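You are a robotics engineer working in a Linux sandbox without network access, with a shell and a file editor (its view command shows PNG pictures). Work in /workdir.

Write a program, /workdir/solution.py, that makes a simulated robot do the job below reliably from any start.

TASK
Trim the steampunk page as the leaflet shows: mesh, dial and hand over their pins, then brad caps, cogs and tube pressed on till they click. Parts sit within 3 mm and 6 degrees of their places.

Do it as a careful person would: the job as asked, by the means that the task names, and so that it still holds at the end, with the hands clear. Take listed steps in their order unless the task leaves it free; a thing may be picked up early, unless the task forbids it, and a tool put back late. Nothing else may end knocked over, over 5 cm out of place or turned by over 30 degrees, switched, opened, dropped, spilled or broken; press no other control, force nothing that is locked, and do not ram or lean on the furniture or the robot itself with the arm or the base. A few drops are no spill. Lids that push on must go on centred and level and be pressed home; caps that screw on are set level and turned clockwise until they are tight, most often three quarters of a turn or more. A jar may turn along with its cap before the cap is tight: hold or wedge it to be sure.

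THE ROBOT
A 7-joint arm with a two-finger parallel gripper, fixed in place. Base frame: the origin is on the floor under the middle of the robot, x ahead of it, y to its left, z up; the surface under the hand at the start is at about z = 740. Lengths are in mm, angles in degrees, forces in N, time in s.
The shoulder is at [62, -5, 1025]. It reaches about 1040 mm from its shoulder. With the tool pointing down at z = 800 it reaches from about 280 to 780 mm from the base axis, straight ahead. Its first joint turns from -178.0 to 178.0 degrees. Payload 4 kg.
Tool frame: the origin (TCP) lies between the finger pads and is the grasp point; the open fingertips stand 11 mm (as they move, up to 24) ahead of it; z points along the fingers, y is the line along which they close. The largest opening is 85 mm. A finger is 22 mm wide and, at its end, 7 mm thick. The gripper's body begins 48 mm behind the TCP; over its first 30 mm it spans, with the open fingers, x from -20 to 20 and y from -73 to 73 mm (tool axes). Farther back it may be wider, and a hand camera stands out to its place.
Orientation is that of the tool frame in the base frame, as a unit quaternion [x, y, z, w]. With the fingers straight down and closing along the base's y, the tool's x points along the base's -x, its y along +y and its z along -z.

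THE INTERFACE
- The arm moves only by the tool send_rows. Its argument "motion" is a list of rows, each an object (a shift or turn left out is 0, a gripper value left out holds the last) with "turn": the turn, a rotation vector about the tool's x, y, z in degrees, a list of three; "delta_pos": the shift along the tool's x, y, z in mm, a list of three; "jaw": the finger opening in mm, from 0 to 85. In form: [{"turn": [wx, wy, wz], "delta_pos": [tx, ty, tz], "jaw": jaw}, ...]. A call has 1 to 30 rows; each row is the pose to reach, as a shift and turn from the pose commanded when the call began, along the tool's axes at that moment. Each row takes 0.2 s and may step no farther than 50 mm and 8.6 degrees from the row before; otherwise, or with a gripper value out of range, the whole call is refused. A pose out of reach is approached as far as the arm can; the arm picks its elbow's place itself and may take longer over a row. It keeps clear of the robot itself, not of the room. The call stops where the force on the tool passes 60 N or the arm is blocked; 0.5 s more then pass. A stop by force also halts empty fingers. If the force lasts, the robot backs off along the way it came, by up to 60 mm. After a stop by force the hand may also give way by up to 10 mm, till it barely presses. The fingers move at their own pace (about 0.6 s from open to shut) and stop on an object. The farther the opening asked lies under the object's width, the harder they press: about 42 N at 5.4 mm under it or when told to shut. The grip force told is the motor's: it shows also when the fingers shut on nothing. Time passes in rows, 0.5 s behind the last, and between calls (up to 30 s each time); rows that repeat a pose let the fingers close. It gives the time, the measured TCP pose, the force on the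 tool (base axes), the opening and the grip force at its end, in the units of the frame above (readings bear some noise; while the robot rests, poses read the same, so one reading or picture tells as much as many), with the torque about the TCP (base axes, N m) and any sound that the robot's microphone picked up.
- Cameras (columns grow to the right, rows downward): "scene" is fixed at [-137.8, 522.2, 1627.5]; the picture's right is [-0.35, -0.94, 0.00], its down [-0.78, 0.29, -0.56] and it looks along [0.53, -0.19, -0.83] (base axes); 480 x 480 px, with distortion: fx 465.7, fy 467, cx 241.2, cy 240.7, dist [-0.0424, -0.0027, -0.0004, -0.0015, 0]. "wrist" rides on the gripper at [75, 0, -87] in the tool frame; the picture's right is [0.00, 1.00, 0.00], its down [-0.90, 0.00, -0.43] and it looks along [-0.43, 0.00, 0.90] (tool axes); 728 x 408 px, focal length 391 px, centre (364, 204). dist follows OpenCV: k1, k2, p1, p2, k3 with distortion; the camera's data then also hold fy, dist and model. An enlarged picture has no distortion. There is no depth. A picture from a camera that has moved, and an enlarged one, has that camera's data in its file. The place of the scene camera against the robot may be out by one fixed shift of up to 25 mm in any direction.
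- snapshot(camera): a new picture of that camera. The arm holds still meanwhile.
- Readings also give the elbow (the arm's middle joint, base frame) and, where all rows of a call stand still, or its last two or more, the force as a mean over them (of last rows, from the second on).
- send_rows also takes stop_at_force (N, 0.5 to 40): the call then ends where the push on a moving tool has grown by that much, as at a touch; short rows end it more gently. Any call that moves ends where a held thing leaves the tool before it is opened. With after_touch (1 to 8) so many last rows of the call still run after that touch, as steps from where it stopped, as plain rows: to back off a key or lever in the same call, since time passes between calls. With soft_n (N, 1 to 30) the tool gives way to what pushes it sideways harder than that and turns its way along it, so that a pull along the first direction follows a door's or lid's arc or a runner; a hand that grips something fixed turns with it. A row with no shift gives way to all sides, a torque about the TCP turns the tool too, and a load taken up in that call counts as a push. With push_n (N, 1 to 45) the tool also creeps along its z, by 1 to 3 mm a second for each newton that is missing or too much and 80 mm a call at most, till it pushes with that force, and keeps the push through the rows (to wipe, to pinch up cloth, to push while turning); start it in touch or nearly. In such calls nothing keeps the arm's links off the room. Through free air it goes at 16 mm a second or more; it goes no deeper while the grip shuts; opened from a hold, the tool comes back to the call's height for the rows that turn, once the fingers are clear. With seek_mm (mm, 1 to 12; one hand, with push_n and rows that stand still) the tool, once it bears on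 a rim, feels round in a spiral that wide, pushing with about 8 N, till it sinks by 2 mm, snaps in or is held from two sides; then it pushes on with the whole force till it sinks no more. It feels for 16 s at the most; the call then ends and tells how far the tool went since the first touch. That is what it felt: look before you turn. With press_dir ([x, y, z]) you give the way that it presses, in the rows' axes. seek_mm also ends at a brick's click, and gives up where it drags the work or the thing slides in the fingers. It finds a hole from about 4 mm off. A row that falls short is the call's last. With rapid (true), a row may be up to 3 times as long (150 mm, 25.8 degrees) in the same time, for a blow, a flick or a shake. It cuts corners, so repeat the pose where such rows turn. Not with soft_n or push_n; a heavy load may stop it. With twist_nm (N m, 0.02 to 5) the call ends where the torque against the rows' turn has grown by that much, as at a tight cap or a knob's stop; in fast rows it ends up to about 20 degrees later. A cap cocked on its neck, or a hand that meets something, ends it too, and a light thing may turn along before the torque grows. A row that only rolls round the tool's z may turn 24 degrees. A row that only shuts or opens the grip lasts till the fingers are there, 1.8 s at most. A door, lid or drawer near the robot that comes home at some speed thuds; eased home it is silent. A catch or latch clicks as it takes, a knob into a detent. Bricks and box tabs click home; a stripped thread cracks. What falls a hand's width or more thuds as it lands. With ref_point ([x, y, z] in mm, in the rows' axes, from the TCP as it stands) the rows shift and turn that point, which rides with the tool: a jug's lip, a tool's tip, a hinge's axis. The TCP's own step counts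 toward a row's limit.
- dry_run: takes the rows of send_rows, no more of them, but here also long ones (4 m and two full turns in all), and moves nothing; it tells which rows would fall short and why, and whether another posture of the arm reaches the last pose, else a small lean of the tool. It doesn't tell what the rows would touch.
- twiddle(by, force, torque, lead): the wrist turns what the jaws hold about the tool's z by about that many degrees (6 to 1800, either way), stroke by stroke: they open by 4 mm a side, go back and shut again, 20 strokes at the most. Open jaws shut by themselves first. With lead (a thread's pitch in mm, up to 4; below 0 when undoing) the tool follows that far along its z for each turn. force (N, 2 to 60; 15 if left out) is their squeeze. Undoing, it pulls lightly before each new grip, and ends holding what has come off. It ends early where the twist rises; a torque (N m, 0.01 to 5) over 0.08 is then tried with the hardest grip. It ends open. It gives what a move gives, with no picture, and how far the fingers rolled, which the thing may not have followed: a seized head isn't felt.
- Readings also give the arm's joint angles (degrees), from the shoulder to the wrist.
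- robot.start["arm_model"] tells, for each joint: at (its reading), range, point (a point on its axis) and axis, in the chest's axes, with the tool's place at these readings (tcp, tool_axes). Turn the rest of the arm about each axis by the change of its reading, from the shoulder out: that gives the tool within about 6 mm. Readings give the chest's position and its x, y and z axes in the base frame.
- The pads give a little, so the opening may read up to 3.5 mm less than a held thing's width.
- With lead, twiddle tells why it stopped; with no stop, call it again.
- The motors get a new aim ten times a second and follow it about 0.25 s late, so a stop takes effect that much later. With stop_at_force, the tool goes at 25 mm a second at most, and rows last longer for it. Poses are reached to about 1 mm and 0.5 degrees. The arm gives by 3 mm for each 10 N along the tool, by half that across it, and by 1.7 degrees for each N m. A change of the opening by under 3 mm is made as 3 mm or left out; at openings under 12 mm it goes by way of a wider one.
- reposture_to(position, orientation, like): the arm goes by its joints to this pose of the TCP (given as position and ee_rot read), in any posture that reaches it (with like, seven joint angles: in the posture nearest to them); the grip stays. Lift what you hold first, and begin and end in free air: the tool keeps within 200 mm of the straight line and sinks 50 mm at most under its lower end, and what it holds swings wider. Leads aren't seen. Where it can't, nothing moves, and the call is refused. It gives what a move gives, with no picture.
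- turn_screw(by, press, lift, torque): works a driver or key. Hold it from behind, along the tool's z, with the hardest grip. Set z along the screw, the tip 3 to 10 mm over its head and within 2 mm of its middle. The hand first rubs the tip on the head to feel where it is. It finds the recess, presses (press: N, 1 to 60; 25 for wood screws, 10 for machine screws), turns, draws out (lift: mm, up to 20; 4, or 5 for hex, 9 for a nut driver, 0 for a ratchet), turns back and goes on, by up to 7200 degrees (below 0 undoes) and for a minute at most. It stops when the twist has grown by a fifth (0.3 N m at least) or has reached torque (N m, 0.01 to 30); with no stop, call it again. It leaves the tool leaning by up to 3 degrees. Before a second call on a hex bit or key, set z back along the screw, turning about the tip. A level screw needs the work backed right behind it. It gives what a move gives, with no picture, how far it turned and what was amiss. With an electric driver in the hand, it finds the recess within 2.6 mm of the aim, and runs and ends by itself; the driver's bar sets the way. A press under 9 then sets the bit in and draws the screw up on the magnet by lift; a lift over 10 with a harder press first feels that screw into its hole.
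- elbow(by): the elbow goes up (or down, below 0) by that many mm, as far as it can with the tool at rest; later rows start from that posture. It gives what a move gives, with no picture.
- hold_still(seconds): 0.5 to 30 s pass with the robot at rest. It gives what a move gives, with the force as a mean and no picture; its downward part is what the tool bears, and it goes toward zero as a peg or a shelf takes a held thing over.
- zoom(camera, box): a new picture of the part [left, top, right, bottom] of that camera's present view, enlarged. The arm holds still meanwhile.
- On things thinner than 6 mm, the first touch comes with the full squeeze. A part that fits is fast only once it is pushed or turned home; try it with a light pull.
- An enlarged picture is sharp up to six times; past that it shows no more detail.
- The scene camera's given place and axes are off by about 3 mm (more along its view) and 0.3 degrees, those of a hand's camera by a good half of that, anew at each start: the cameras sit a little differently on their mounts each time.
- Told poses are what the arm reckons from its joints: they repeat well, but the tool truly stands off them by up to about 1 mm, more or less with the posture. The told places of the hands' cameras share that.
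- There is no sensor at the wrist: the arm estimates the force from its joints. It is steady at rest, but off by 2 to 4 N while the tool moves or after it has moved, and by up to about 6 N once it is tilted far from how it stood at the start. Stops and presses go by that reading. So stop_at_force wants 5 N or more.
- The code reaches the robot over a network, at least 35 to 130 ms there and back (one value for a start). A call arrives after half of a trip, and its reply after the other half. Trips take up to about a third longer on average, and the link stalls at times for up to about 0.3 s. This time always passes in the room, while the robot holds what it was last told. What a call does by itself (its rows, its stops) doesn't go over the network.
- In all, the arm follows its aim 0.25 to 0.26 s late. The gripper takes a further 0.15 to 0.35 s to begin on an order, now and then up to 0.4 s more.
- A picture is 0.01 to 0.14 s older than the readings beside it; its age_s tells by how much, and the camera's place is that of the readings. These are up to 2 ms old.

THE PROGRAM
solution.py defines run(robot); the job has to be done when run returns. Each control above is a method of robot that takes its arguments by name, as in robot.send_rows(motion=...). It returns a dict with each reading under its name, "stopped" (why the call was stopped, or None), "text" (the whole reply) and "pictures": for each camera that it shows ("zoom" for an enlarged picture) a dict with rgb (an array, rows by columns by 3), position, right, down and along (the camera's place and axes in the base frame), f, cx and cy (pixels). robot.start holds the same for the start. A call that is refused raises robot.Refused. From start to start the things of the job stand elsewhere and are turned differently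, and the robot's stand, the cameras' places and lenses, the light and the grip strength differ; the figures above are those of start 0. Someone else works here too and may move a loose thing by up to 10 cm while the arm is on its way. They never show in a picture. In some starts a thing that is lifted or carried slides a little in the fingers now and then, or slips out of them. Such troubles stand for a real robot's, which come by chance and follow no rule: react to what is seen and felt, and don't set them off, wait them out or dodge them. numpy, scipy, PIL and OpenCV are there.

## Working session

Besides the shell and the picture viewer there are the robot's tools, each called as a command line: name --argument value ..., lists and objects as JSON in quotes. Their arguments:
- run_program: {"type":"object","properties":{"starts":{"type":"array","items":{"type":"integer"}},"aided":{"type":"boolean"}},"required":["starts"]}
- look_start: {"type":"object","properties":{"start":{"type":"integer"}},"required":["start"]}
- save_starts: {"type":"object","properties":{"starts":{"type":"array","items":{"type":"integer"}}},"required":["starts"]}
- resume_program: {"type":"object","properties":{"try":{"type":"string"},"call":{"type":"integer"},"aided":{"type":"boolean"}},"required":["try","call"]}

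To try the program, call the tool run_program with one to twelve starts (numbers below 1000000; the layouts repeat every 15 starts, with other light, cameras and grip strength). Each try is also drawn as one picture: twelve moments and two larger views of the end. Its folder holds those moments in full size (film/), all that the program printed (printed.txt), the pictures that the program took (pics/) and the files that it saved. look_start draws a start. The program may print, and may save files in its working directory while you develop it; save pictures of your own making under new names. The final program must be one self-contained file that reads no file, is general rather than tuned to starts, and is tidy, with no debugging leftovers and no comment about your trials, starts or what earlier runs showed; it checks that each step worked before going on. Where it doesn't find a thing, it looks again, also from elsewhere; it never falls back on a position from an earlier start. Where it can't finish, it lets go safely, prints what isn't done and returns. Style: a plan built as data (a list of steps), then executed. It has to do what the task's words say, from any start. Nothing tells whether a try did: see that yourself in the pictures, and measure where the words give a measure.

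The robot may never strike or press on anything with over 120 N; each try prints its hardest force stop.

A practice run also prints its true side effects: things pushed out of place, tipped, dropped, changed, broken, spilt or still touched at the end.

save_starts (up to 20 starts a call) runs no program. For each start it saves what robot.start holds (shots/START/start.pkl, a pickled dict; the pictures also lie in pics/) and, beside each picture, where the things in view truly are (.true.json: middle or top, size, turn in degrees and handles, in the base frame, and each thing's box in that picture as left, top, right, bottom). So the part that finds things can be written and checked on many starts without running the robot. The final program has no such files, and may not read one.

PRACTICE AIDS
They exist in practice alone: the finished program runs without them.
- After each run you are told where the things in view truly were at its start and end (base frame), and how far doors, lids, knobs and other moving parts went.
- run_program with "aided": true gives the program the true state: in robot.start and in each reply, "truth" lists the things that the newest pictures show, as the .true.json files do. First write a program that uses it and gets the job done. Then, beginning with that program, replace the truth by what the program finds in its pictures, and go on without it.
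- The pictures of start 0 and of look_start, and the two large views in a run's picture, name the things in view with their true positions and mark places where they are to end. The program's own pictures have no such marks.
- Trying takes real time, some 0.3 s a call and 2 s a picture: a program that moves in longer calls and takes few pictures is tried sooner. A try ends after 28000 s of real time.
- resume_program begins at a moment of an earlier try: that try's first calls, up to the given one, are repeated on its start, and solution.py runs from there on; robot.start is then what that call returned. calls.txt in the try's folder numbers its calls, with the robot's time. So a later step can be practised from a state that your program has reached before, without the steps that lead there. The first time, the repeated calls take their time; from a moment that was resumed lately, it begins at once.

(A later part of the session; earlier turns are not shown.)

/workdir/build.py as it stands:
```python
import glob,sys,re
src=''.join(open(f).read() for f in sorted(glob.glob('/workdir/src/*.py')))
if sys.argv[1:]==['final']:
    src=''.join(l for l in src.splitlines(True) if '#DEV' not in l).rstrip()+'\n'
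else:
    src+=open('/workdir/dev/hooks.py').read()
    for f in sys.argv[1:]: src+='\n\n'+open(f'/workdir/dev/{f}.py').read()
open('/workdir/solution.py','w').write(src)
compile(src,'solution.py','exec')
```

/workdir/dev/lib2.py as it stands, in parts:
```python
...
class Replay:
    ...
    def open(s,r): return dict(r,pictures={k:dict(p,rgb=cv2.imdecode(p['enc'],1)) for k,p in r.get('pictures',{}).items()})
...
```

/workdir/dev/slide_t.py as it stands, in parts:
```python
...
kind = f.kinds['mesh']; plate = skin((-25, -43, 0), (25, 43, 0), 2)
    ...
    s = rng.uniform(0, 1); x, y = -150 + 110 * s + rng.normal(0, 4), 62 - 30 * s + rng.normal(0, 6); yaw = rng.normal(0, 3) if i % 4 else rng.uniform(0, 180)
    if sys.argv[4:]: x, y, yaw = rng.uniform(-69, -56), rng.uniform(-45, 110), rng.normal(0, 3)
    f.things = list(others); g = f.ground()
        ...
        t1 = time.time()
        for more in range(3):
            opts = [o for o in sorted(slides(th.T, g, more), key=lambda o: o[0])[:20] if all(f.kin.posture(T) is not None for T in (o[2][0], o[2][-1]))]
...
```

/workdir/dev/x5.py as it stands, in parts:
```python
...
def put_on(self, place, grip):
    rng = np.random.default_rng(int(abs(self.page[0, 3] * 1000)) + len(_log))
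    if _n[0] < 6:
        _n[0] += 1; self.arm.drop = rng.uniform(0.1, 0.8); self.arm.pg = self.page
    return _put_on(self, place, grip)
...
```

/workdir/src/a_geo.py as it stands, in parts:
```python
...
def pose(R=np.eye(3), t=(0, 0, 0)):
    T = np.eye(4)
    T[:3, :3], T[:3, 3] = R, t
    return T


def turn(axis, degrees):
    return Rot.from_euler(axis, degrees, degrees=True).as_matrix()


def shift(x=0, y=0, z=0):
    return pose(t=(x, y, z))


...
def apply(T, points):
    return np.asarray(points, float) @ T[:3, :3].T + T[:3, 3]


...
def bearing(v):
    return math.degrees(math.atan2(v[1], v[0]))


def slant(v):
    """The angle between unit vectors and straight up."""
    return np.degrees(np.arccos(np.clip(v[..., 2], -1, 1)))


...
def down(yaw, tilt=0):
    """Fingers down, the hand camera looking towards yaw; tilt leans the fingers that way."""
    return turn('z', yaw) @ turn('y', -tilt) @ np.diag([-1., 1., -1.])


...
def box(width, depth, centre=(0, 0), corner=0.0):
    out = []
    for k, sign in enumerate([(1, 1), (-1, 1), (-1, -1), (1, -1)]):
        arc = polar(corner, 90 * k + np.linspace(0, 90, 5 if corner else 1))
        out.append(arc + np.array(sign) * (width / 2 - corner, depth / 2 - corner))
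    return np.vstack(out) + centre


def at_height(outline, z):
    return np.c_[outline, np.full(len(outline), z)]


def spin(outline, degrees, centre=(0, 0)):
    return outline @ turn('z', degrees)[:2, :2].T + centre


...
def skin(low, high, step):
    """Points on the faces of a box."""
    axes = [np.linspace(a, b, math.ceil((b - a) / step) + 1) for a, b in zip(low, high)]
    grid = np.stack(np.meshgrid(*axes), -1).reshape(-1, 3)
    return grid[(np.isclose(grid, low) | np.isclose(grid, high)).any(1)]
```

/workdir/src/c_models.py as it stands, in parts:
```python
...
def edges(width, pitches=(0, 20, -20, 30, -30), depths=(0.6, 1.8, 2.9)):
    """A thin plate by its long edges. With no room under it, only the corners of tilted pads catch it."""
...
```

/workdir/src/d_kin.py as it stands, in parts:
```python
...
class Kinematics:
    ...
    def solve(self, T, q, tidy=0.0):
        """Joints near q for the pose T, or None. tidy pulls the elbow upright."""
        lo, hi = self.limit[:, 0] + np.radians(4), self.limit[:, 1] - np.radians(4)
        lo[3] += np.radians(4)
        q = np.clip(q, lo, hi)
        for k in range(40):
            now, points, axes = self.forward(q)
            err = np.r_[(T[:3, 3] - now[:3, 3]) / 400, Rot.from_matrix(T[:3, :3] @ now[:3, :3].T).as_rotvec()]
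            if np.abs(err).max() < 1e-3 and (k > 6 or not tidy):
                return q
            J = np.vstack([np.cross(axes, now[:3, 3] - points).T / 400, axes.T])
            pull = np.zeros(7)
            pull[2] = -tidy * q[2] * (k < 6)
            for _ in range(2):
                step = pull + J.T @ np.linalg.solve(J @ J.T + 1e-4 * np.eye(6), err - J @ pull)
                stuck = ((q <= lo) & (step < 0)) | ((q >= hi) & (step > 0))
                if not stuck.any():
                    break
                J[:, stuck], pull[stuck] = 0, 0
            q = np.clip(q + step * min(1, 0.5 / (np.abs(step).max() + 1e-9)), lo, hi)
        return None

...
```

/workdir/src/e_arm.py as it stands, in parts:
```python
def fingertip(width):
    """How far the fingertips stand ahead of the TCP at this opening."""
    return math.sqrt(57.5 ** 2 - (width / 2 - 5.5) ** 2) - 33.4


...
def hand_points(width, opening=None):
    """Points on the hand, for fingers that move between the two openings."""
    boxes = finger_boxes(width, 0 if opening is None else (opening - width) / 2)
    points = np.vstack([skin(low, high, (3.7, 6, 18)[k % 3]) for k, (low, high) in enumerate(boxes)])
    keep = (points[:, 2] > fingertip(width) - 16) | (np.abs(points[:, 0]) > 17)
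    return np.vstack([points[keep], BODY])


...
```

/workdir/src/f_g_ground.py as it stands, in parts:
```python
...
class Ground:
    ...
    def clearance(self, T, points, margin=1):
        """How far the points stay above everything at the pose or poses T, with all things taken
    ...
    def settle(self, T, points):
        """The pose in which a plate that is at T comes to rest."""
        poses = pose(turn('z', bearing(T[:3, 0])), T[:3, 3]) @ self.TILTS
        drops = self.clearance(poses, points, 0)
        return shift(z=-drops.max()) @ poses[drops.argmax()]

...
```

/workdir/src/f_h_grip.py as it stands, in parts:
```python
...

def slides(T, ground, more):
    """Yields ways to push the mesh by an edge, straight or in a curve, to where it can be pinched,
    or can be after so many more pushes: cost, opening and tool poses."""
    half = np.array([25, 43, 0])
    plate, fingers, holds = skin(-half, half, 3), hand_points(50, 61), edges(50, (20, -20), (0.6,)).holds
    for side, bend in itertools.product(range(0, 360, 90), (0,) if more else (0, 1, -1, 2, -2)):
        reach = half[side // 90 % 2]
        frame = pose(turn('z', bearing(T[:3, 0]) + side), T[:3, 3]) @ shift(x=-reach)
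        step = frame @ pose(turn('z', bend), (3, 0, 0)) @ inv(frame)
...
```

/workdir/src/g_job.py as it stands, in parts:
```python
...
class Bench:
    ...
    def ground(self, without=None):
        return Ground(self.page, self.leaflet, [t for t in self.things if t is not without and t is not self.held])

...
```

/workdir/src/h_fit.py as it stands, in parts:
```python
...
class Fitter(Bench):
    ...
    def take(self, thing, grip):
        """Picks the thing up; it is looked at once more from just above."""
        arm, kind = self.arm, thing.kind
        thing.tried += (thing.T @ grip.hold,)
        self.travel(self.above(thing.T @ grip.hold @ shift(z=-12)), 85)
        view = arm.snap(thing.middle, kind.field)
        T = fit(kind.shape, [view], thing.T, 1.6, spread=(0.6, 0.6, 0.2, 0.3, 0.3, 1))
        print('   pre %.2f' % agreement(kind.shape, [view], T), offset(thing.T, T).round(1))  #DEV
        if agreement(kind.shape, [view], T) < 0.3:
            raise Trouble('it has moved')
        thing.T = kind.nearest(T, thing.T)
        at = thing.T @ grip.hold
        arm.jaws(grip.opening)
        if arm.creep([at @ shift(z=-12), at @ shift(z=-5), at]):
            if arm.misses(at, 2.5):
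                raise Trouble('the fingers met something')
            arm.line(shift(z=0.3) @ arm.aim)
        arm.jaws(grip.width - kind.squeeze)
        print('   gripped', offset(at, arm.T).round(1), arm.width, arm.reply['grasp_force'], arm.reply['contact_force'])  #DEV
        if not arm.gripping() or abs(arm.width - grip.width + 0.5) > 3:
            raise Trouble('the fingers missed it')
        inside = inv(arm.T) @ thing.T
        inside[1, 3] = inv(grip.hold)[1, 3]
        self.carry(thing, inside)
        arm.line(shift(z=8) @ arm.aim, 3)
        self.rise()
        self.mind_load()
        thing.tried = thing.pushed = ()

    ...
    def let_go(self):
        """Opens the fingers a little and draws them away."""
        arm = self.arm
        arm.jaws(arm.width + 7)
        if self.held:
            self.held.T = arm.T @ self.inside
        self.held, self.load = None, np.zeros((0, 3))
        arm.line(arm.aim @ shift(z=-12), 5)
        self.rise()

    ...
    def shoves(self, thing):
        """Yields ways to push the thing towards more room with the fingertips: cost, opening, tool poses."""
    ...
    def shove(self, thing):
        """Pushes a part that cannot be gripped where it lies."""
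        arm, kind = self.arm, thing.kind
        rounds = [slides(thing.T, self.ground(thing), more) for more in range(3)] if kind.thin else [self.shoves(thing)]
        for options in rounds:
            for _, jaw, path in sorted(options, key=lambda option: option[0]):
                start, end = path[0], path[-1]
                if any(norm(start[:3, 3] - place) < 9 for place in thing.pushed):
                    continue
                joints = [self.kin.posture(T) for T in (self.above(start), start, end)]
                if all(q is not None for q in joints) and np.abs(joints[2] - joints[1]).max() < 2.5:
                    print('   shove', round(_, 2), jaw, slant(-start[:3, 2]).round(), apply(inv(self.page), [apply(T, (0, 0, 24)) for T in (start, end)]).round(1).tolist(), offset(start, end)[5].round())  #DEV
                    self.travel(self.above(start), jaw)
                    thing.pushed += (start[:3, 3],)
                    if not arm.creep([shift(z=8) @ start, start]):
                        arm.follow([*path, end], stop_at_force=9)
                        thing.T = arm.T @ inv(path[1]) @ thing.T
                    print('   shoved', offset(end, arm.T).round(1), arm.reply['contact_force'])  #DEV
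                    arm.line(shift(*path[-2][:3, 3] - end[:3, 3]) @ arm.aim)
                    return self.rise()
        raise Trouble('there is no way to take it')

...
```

```bash
cd /workdir && python - <<'EOF'
def sub(path, old, new):
    s = open(path).read()
    assert s.count(old) == 1, (path, old, s.count(old))
    open(path, 'w').write(s.replace(old, new))
s = open('src/f_h_grip.py').read(); i = s.index('def slides(')
open('src/f_h_grip.py', 'w').write(s[:i] + '''def slides(T, ground, twice):
    """Yields ways to push the mesh by an edge to where it can be pinched, or with twice can be after
    a second push: cost, opening and tool poses. Only where it lies flat can it be steered in a curve."""
    half = np.array([25, 43, 0])
    plate, fingers, holds = skin(-half, half, 3), hand_points(50, 61), edges(50, (20, -20), (0.6,)).holds
    bends = (0,) if twice or slant(T[:3, 2]) > 3 else (0, 1, -1, 2, -2)
    for side, bend in itertools.product(range(0, 360, 90), bends):
        reach = half[side // 90 % 2]
        frame = pose(turn('z', bearing(T[:3, 0]) + side), T[:3, 3]) @ shift(x=-reach)
        step = frame @ pose(turn('z', bend), (3, 0, 0)) @ inv(frame)
        lying, moves = [ground.settle(T, plate)], [frame @ shift(x=-4), frame]
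        while len(lying) < 55 - 8 * abs(bend) and ground.clearance(step @ lying[-1], plate, 0) > -1.4:
            lying.append(ground.settle(step @ lying[-1], plate))
            moves.append(step @ moves[-1])
        free, onward = np.array([ground.clearance(U @ holds, fingers, 2).max() > -0.8 for U in lying]), {}
        for jaw, off, about in itertools.product((34, 24, 12, 0), (0, -6, 6), (0, 180)):
            if jaw < 12 * (bool(off) + bool(bend)):
                continue
            path = np.array(moves) @ pose(down(about), (-11, off, fingertip(jaw)))
            lifts = np.maximum.accumulate(0.2 - ground.clearance(path, hand_points(jaw, jaw + 7)))[1:]
            edge = at_height(spin(box(0, jaw + 4, (-reach, off)), side), 0)
            lowest = np.minimum.accumulate([apply(U, edge)[:, 2].min() for U in [T] + lying])[1:] - frame[2, 3]
            ends = np.flatnonzero(lifts < lowest + 0.8)[1:-1]
            for k in ends[ends % 6 == 3] if twice else ends[free[ends - 1] & free[ends] & free[ends + 1]]:
                if k not in onward:
                    onward[k] = (min((way[0] for way in slides(lying[k], ground, False)), default=np.inf) if twice
                                 else 0.3 * (6 - free[max(0, k - 2):k + 4].sum()))
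                if onward[k] < np.inf:
                    cost = onward[k] + (k + 3) / (6 + min(jaw, 24)) + abs(bend) / 2 + abs(off) / 40
                    yield cost, jaw, shift(z=lifts[k]) @ path[:k + 2]


''')
sub('src/h_fit.py', "        rounds = [slides(thing.T, self.ground(thing), more) for more in range(3)] if kind.thin else [self.shoves(thing)]\n        for options in rounds:",
    "        rounds = [slides(thing.T, self.ground(thing), twice) for twice in (False, True)]\n        for options in rounds if thing.kind.thin else [self.shoves(thing)]:")
sub('src/h_fit.py', "        arm, kind = self.arm, thing.kind\n        rounds", "        arm = self.arm\n        rounds")
sub('src/h_fit.py', "- place) < 9 for", "- place) < 5 for")
sub('dev/slide_t.py', "range(3)", "range(2)")
sub('dev/slide_t.py', "rng.uniform(-69, -56), rng.uniform(-45, 110), rng.normal(0, 3)", "(rng.uniform(-69, -56), rng.uniform(0, 80), rng.normal(0, 3)) if i % 2 else (rng.uniform(-146, -129), rng.uniform(40, 75), rng.normal(0, 3))")
EOF
(OMP_NUM_THREADS=1 timeout 560 python dev/slide_t.py 7 5 40 pin > /tmp/s1.txt 2>&1 &) ; OMP_NUM_THREADS=1 timeout 560 python dev/slide_t.py 2 4 60 > /tmp/s2.txt 2>&1; sleep 60; cat /tmp/s1.txt | sed 's/depth/d/; s/ (\([0-9.]*\)s)//; s/slide/S/g' | sort -t'(' -k2 -n | grep "S \|NONE\|^[01]" | cut -c1-170; grep "NONE\|^[01]\|slide 1" /tmp/s2.txt | cut -c1-200
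```

```text
(-146,55) yaw -0 tilt 16 z 3.7 | NONE
(-145,53) yaw -2 tilt 16 z 3.1 | NONE
(-144,58) yaw 0 tilt 16 z 3.1 | NONE
(-143,64) yaw 0 tilt 15 z 2.7 | S 1 34 1.5 -> [-134.   64.    1.] -0 (0.0+2.4s) | S 0 12 1.3 -> [-134.  118.    0.] -0 (0.0+0.6s) | GRIP y -11 lean 0 d -2.9
(-139,53) yaw -3 tilt 14 z 1.9 | NONE
(-139,66) yaw 3 tilt 14 z 2.4 | NONE
(-139,68) yaw -0 tilt 14 z 1.9 | NONE
(-138,69) yaw 1 tilt 14 z 1.9 | NONE
(-137,48) yaw -1 tilt 12 z 1.7 | NONE
(-137,55) yaw -3 tilt 14 z 1.9 | NONE
(-137,60) yaw -4 tilt 14 z 1.9 | NONE
(-136,73) yaw -4 tilt 12 z 1.7 | NONE
(-134,42) yaw -2 tilt 12 z 1.3 | S 0 12 1.2 -> [-136.    9.    1.] 0 (0.0+0.6s) | GRIP y 23 lean 20 d -0.6
(-134,56) yaw -2 tilt 12 z 1.3 | S 0 12 1.5 -> [-136.    8.    1.] 0 (0.0+0.5s) | GRIP y 23 lean 20 d -0.6
(-131,54) yaw -0 tilt 10 z 0.9 | S 0 12 1.5 -> [-131.  117.    0.] 0 (0.0+0.6s) | GRIP y 43 lean 20 d -1.8
(-131,57) yaw -1 tilt 11 z 0.9 | S 0 12 1.5 -> [-130.  120.   -0.] -0 (0.0+0.5s) | GRIP y -12 lean 20 d -2.9
(-130,53) yaw -2 tilt 10 z 0.9 | S 0 12 1.5 -> [-128.  119.   -0.] -0 (0.0+0.6s) | GRIP y 43 lean 20 d -2.9
(-67,66) yaw 1 tilt 15 z 6.5 | S 0 34 0.3 -> [-67.  72.   6.] 0 (0.0+0.4s) | S 0 24 0.2 -> [-67.  78.   6.] 0 (0.0+0.4s) | S 0 24 0.2 -> [-67.  84.   6.] 0 (0.0+0.4s) | S
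(-66,35) yaw 5 tilt 16 z 7.1 | NONE
(-65,36) yaw 3 tilt 15 z 6.8 | S 0 34 0.7 -> [-67.  72.   6.] -0 (0.0+0.4s) | GRIP y 43 lean 20 d -0.6
(-64,64) yaw -1 tilt 15 z 6.8 | S 0 34 0.7 -> [-63. 100.   6.] -0 (0.0+0.4s) | GRIP y 43 lean 20 d -2.9
(-62,35) yaw 1 tilt 16 z 7.6 | S 0 34 0.8 -> [-64. 101.   6.] -0 (0.0+0.5s) | GRIP y 10 lean 20 d -1.8
(-61,78) yaw -1 tilt 16 z 7.1 | S 0 34 0.4 -> [-61. 102.   6.] -0 (0.0+0.4s) | GRIP y 43 lean 20 d -1.8
(-60,36) yaw 2 tilt 18 z 8.0 | S 0 34 0.6 -> [-59.  21.   7.] 0 (0.0+0.5s) | GRIP y -11 lean 0 d -2.9
(-60,43) yaw -2 tilt 18 z 8.0 | S 0 34 0.5 -> [-59.  49.   7.] 0 (0.0+0.5s) | GRIP y 11 lean 0 d -2.9
(-60,63) yaw 2 tilt 16 z 7.6 | S 0 34 0.5 -> [-61.  99.   7.] -0 (0.0+0.4s) | GRIP y 10 lean 20 d -0.6
(-59,66) yaw 4 tilt 16 z 7.6 | S 0 24 0.5 -> [-58.  54.   8.] 0 (0.0+0.4s) | S 0 34 0.6 -> [-61.  96.   7.] 0 (0.0+0.4s) | GRIP y 21 lean 20 d -0.6
(-58,32) yaw -3 tilt 19 z 8.5 | S 0 34 0.3 -> [-57.  53.   7.] -0 (0.0+0.4s) | GRIP y 22 lean 0 d -2.9
(-57,28) yaw -3 tilt 20 z 8.5 | S 0 34 0.4 -> [-56.  52.   7.] 0 (0.0+0.4s) | GRIP y 11 lean 0 d -2.9
(-57,32) yaw -3 tilt 18 z 8.9 | S 0 34 0.3 -> [-56.  53.   7.] -0 (0.0+0.5s) | GRIP y 22 lean 0 d -2.9
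(-57,40) yaw 3 tilt 19 z 8.5 | S 0 34 0.3 -> [-57.  19.   7.] 0 (0.0+0.5s) | GRIP y -11 lean 0 d -2.9
0.675
(-141,49) yaw -6 tilt 15 z 2.7 | NONE
(-139,56) yaw -0 tilt 14 z 1.9 | NONE
(-137,62) yaw 3 tilt 14 z 1.9 | NONE
(-79,49) yaw 3 tilt 6 z 2.6 | slide 1 0 1.9 -> [-79.  58.   3.] -0 (0.0+0.7s) | slide 0 34 0.9 -> [-97.  57.   4.] 0 (0.0+0.2s) | GRIP y 0 lean 0 depth -2.9 (0.1s)
0.95
```

```bash
cd /workdir && sed -i 's/for k in ends\[ends % 6 == 3\] if twice else ends\[free\[ends - 1\] & free\[ends\] & free\[ends + 1\]\]:/for k in {*ends[3::6], *ends[-1:]} if twice else ends[free[ends - 1] \& free[ends] \& free[ends + 1]]:/' src/f_h_grip.py && grep -n "for k in {" src/f_h_grip.py
(OMP_NUM_THREADS=1 timeout 560 python dev/slide_t.py 7 5 40 pin > /tmp/s1.txt 2>&1 &) ; OMP_NUM_THREADS=1 timeout 560 python dev/slide_t.py 3 6 40 pin > /tmp/s2.txt 2>&1; sleep 30; cat /tmp/s1.txt /tmp/s2.txt | sed 's/depth/d/; s/ (\([0-9.]*\)s)//; s/slide/S/g' | sort -t'(' -k2 -n | grep "S 1\|NONE\|^[01]" | cut -c1-170
```

```text
113:            for k in {*ends[3::6], *ends[-1:]} if twice else ends[free[ends - 1] & free[ends] & free[ends + 1]]:
(-146,55) yaw -0 tilt 16 z 3.7 | S 1 34 1.7 -> [-134.   55.    1.] 0 (0.0+3.1s) | S 0 12 1.4 -> [-134.   10.    1.] -0 (0.0+0.6s) | GRIP y 23 lean 20 d -0.6
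(-145,48) yaw -0 tilt 17 z 3.1 | S 1 34 1.8 -> [-133.   48.    1.] 0 (0.0+1.9s) | S 0 0 4.3 -> [-132.  117.    0.] 0 (0.0+0.6s) | GRIP y -1 lean 20 d -1.8
(-145,53) yaw -2 tilt 16 z 3.1 | S 1 34 1.7 -> [-133.   53.    1.] -0 (0.0+2.3s) | S 0 12 1.5 -> [-131.  116.    0.] -0 (0.0+0.6s) | GRIP y 43 lean 20 d -2.9
(-144,58) yaw 0 tilt 16 z 3.1 | S 1 34 1.7 -> [-132.   59.    1.] -0 (0.0+3.2s) | S 0 12 1.4 -> [-132.  119.    0.] -0 (0.0+0.6s) | GRIP y 43 lean 20 d -2.9
(-144,60) yaw -0 tilt 17 z 3.1 | S 1 34 1.6 -> [-132.   60.    1.] -0 (0.0+2.2s) | S 0 12 1.4 -> [-132.  117.    0.] -0 (0.0+0.5s) | GRIP y 43 lean 20 d -2.9
(-144,67) yaw -1 tilt 16 z 3.1 | S 1 34 1.5 -> [-132.   67.    1.] 0 (0.0+2.3s) | S 0 12 1.3 -> [-131.  118.    0.] -0 (0.0+0.6s) | GRIP y 43 lean 20 d -2.9
(-143,64) yaw 0 tilt 15 z 2.7 | S 1 34 1.5 -> [-134.   64.    1.] -0 (0.0+2.5s) | S 0 12 1.3 -> [-134.  118.    0.] -0 (0.0+0.6s) | GRIP y -11 lean 0 d -2.9
(-143,73) yaw -3 tilt 16 z 3.1 | NONE
(-142,66) yaw 1 tilt 15 z 2.7 | S 1 34 1.5 -> [-133.   66.    1.] -0 (0.0+2.1s) | S 0 12 1.3 -> [-133.  117.    0.] -0 (0.0+0.5s) | GRIP y 43 lean 20 d -2.9
(-139,53) yaw -3 tilt 14 z 1.9 | S 1 34 1.6 -> [-136.   53.    2.] 0 (0.0+3.0s) | S 0 12 1.4 -> [-139.    8.    1.] -0 (0.0+0.5s) | GRIP y 23 lean 20 d -0.6
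(-139,58) yaw -3 tilt 14 z 2.4 | S 1 34 4.0 -> [-133.   58.    1.] -0 (0.0+3.4s) | S 0 0 3.8 -> [-130.  118.    0.] 0 (0.0+0.7s) | GRIP y -1 lean 20 d -1.8
(-139,59) yaw 3 tilt 14 z 2.4 | NONE
(-139,66) yaw 3 tilt 14 z 2.4 | S 1 34 1.4 -> [-133.   66.    1.] -0 (0.0+2.5s) | S 0 12 1.2 -> [-135.  114.    0.] -0 (0.0+0.5s) | GRIP y 10 lean 20 d -2.9
(-139,68) yaw -0 tilt 14 z 1.9 | S 1 34 1.4 -> [-133.   68.    1.] 0 (0.0+3.1s) | S 0 12 1.2 -> [-133.  116.    0.] -0 (0.0+0.6s) | GRIP y 43 lean 20 d -2.9
(-139,71) yaw 3 tilt 14 z 2.4 | NONE
(-138,69) yaw 1 tilt 14 z 1.9 | S 1 34 1.4 -> [-132.   69.    1.] -0 (0.0+3.2s) | S 0 12 1.2 -> [-132.  117.    0.] -0 (0.0+0.6s) | GRIP y 43 lean 20 d -2.9
(-137,42) yaw 2 tilt 14 z 1.9 | S 1 34 4.8 -> [-134.   42.    1.] 0 (0.0+3.3s) | S 0 0 4.7 -> [-137.  117.    0.] -0 (0.0+0.5s) | GRIP y 10 lean 20 d -2.9
(-137,48) yaw -1 tilt 12 z 1.7 | S 1 34 1.5 -> [-134.   48.    1.] -0 (0.0+2.9s) | S 0 12 1.3 -> [-135.    9.    1.] 0 (0.0+0.6s) | GRIP y 23 lean 20 d -0.6
(-137,55) yaw -3 tilt 14 z 1.9 | S 1 34 1.9 -> [-134.   55.    1.] 0 (0.0+2.8s) | S 0 12 1.8 -> [-137.    7.    1.] -0 (0.0+0.5s) | GRIP y 23 lean 20 d -0.6
(-137,60) yaw -4 tilt 14 z 1.9 | S 1 34 1.7 -> [-134.   59.    2.] -0 (0.0+3.9s) | S 0 12 1.6 -> [-138.    8.    1.] -0 (0.0+0.5s) | GRIP y 23 lean 20 d -0.6
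(-136,49) yaw -1 tilt 12 z 1.7 | S 1 34 1.7 -> [-133.   49.    1.] -0 (0.0+2.8s) | S 0 0 4.3 -> [-132.  118.    0.] 0 (0.0+0.6s) | GRIP y 43 lean 20 d -2.9
(-136,70) yaw -0 tilt 12 z 1.7 | S 1 34 1.3 -> [-133.   70.    1.] -0 (0.0+2.8s) | S 0 12 1.2 -> [-133.  118.    0.] -0 (0.0+0.6s) | GRIP y -11 lean 0 d -2.9
(-136,73) yaw -4 tilt 12 z 1.7 | S 1 34 1.9 -> [-133.   73.    1.] -0 (0.0+3.3s) | S 0 12 1.8 -> [-137.   10.    1.] 0 (0.0+0.5s) | GRIP y 23 lean 20 d -0.6
(-66,35) yaw 5 tilt 16 z 7.1 | NONE
(-62,9) yaw -5 tilt 16 z 7.1 | S 1 24 0.4 -> [-61.  23.   7.] -0 (0.0+1.5s) | GRIP y -11 lean 0 d -2.9
0.925
0.95
```

```bash
cd /workdir && python - <<'EOF'
def sub(path, old, new):
    s = open(path).read()
    assert s.count(old) == 1, (path, old, s.count(old))
    open(path, 'w').write(s.replace(old, new))
sub('src/f_h_grip.py', """                    onward[k] = (min((way[0] for way in slides(lying[k], ground, False)), default=np.inf) if twice
                                 else 0.3 * (6 - free[max(0, k - 2):k + 4].sum()))
                if onward[k] < np.inf:
                    cost = onward[k] + (k + 3) / (6 + min(jaw, 24)) + abs(bend) / 2 + abs(off) / 40
                    yield cost, jaw, shift(z=lifts[k]) @ path[:k + 2]
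""", """                    onward[k] = (min((way[0] for way in slides(lying[k], ground, False)), default=9) if twice
                                 else 0.3 * (6 - free[max(0, k - 2):k + 4].sum()))
                cost = onward[k] + (k + 3) / (6 + min(jaw, 24)) + abs(bend) / 2 + abs(off) / 40
                yield cost, jaw, shift(z=lifts[k]) @ path[:k + 2]
""")
sub('src/f_h_grip.py', """to where it can be pinched, or with twice can be after
    a second push: cost, opening and tool poses. Only where it lies flat can it be steered in a curve.""", """to where it can be pinched, or with twice to where a
    second push may do that: cost, opening and tool poses. Only when it lies flat can it be steered.""")
EOF
sed -i 's/rng.uniform(0.1, 0.8)/rng.uniform(0.12, 0.3) if _n[0] == 1 else rng.uniform(0.1, 0.7)/' dev/x5.py; python build.py main x5
```

```text
(no output)
```

run_program --starts '[52,43,48]' --aided true

```text
start 52: the program ran to its end; ended at 597 s after 303 calls; force stops 0; side effects: none; picture: runs/037_start52/film.png
truly, at the start (base frame, mm): stiffened mesh patch middle [237.0, 576.0, 758.0], turned -45.0 degrees; pocket watch dial middle [612.0, 268.0, 751.0], turned -128.0 degrees; red watch hand middle [570.0, 355.0, 753.0], turned 101.0 degrees; silver brad cap middle [387.0, 164.0, 755.0], turned -107.0 degrees; silver brad cap middle [403.0, 212.0, 755.0], turned 11.0 degrees; silver brad cap middle [354.0, 273.0, 755.0], turned 137.0 degrees; large page cog middle [60.0, 448.0, 755.0], turned 162.0 degrees; middle page cog middle [31.0, 563.0, 756.0], turned 9.0 degrees; small page cog middle [143.0, 601.0, 756.0], turned -9.0 degrees; teal glitter tube middle [138.0, 705.0, 747.0], turned -126.0 degrees;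 mesh-printed board page middle [308.0, 414.0, 763.0], turned -45.0 degrees; page project board middle [308.0, 414.0, 748.0], turned -45.0 degrees; page leaflet middle [497.0, 673.0, 873.0], turned -51.0 degrees
truly, at the end (base frame, mm): stiffened mesh patch middle [297.0, 474.0, 754.0], turned -45.0 degrees; pocket watch dial middle [612.0, 268.0, 751.0], turned -128.0 degrees; red watch hand middle [570.0, 355.0, 753.0], turned 101.0 degrees; silver brad cap middle [387.0, 164.0, 755.0], turned -107.0 degrees; silver brad cap middle [403.0, 212.0, 755.0], turned 11.0 degrees; silver brad cap middle [354.0, 273.0, 755.0], turned 137.0 degrees; large page cog middle [60.0, 448.0, 755.0], turned 162.0 degrees; middle page cog middle [31.0, 563.0, 756.0], turned 9.0 degrees; small page cog middle [143.0, 601.0, 756.0], turned -9.0 degrees; teal glitter tube middle [138.0, 705.0, 747.0], turned -126.0 degrees; mesh-printed board page middle [308.0, 414.0, 763.0], turned -45.0 degrees; page project board middle [308.0, 414.0, 748.0], turned -45.0 degrees; page leaflet middle [497.0, 673.0, 873.0], turned -51.0 degrees

start 43: the program ran to its end; ended at 501 s after 236 calls; force stops 0; side effects: none; picture: runs/037_start43/film.png
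truly, at the start (base frame, mm): stiffened mesh patch middle [237.0, 718.0, 758.0], turned -45.0 degrees; pocket watch dial middle [509.0, 454.0, 753.0], turned 36.0 degrees; red watch hand middle [604.0, 473.0, 744.0], turned -57.0 degrees; silver brad cap middle [402.0, 296.0, 755.0], turned -166.0 degrees; silver brad cap middle [407.0, 465.0, 755.0], turned -155.0 degrees; silver brad cap middle [192.0, 438.0, 746.0], turned 146.0 degrees; large page cog middle [90.0, 557.0, 754.0], turned 62.0 degrees; middle page cog middle [134.0, 663.0, 756.0], turned 81.0 degrees; small page cog middle [149.0, 598.0, 756.0], turned -67.0 degrees; teal glitter tube middle [107.0, 824.0, 747.0], turned 62.0 degrees; mesh-printed board page middle [308.0, 555.0, 763.0], turned -45.0 degrees; page project board middle [308.0, 555.0, 748.0], turned -45.0 degrees
truly, at the end (base frame, mm): stiffened mesh patch middle [297.0, 615.0, 754.0], turned -45.0 degrees; pocket watch dial middle [509.0, 454.0, 753.0], turned 36.0 degrees; red watch hand middle [604.0, 473.0, 744.0], turned -57.0 degrees; silver brad cap middle [402.0, 296.0, 755.0], turned -166.0 degrees; silver brad cap middle [407.0, 465.0, 755.0], turned -155.0 degrees; silver brad cap middle [192.0, 438.0, 746.0], turned 146.0 degrees; large page cog middle [90.0, 557.0, 754.0], turned 62.0 degrees; middle page cog middle [134.0, 663.0, 756.0], turned 81.0 degrees; small page cog middle [149.0, 598.0, 756.0], turned -67.0 degrees; teal glitter tube middle [107.0, 824.0, 747.0], turned 62.0 degrees; mesh-printed board page middle [308.0, 555.0, 763.0], turned -45.0 degrees; page project board middle [308.0, 555.0, 748.0], turned -45.0 degrees; page leaflet middle [592.0, 733.0, 873.0], turned -38.0 degrees

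start 48: the program ran to its end; ended at 614 s after 287 calls; force stops 0; side effects: none; picture: runs/037_start48/film.png
truly, at the start (base frame, mm): stiffened mesh patch middle [308.0, 576.0, 758.0], turned -45.0 degrees; pocket watch dial middle [605.0, 403.0, 751.0], turned 47.0 degrees; red watch hand middle [572.0, 297.0, 753.0], turned 21.0 degrees; silver brad cap middle [460.0, 197.0, 755.0], turned -73.0 degrees; silver brad cap middle [409.0, 247.0, 755.0], turned 106.0 degrees; silver brad cap middle [423.0, 185.0, 755.0], turned 57.0 degrees; large page cog middle [244.0, 517.0, 756.0], turned -35.0 degrees; middle page cog middle [130.0, 468.0, 756.0], turned -135.0 degrees; small page cog middle [84.0, 569.0, 753.0], turned -5.0 degrees; teal glitter tube middle [306.0, 731.0, 751.0], turned -126.0 degrees; mesh-printed board page middle [378.0, 414.0, 763.0], turned -45.0 degrees; page project board middle [378.0, 414.0, 748.0], turned -45.0 degrees
truly, at the end (base frame, mm): stiffened mesh patch middle [367.0, 474.0, 754.0], turned -45.0 degrees; pocket watch dial middle [605.0, 403.0, 751.0], turned 47.0 degrees; red watch hand middle [572.0, 297.0, 753.0], turned 21.0 degrees; silver brad cap middle [460.0, 197.0, 755.0], turned -73.0 degrees; silver brad cap middle [409.0, 247.0, 755.0], turned 106.0 degrees; silver brad cap middle [423.0, 185.0, 755.0], turned 57.0 degrees; large page cog middle [244.0, 517.0, 756.0], turned -36.0 degrees; middle page cog middle [130.0, 468.0, 756.0], turned -135.0 degrees; small page cog middle [84.0, 569.0, 753.0], turned -5.0 degrees; teal glitter tube middle [306.0, 731.0, 751.0], turned -126.0 degrees; mesh-printed board page middle [378.0, 414.0, 763.0], turned -45.0 degrees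; page project board middle [378.0, 414.0, 748.0], turned -45.0 degrees; page leaflet middle [605.0, 636.0, 873.0], turned -49.0 degrees
```

```bash
cd /workdir && cat build.py && python build.py final && wc solution.py && python -m py_compile solution.py && awk 'length>130' solution.py | wc -l && grep -n "DEV" solution.py | head
```

```text
import glob,sys,re
src=''.join(open(f).read() for f in sorted(glob.glob('/workdir/src/*.py')))
if sys.argv[1:]==['final']:
    src=''.join(l for l in src.splitlines(True) if '#DEV' not in l).rstrip()+'\n'
else:
    src+=open('/workdir/dev/hooks.py').read()
    for f in sys.argv[1:]: src+='\n\n'+open(f'/workdir/dev/{f}.py').read()
open('/workdir/solution.py','w').write(src)
compile(src,'solution.py','exec')
 1750 11169 87605 solution.py
0
```

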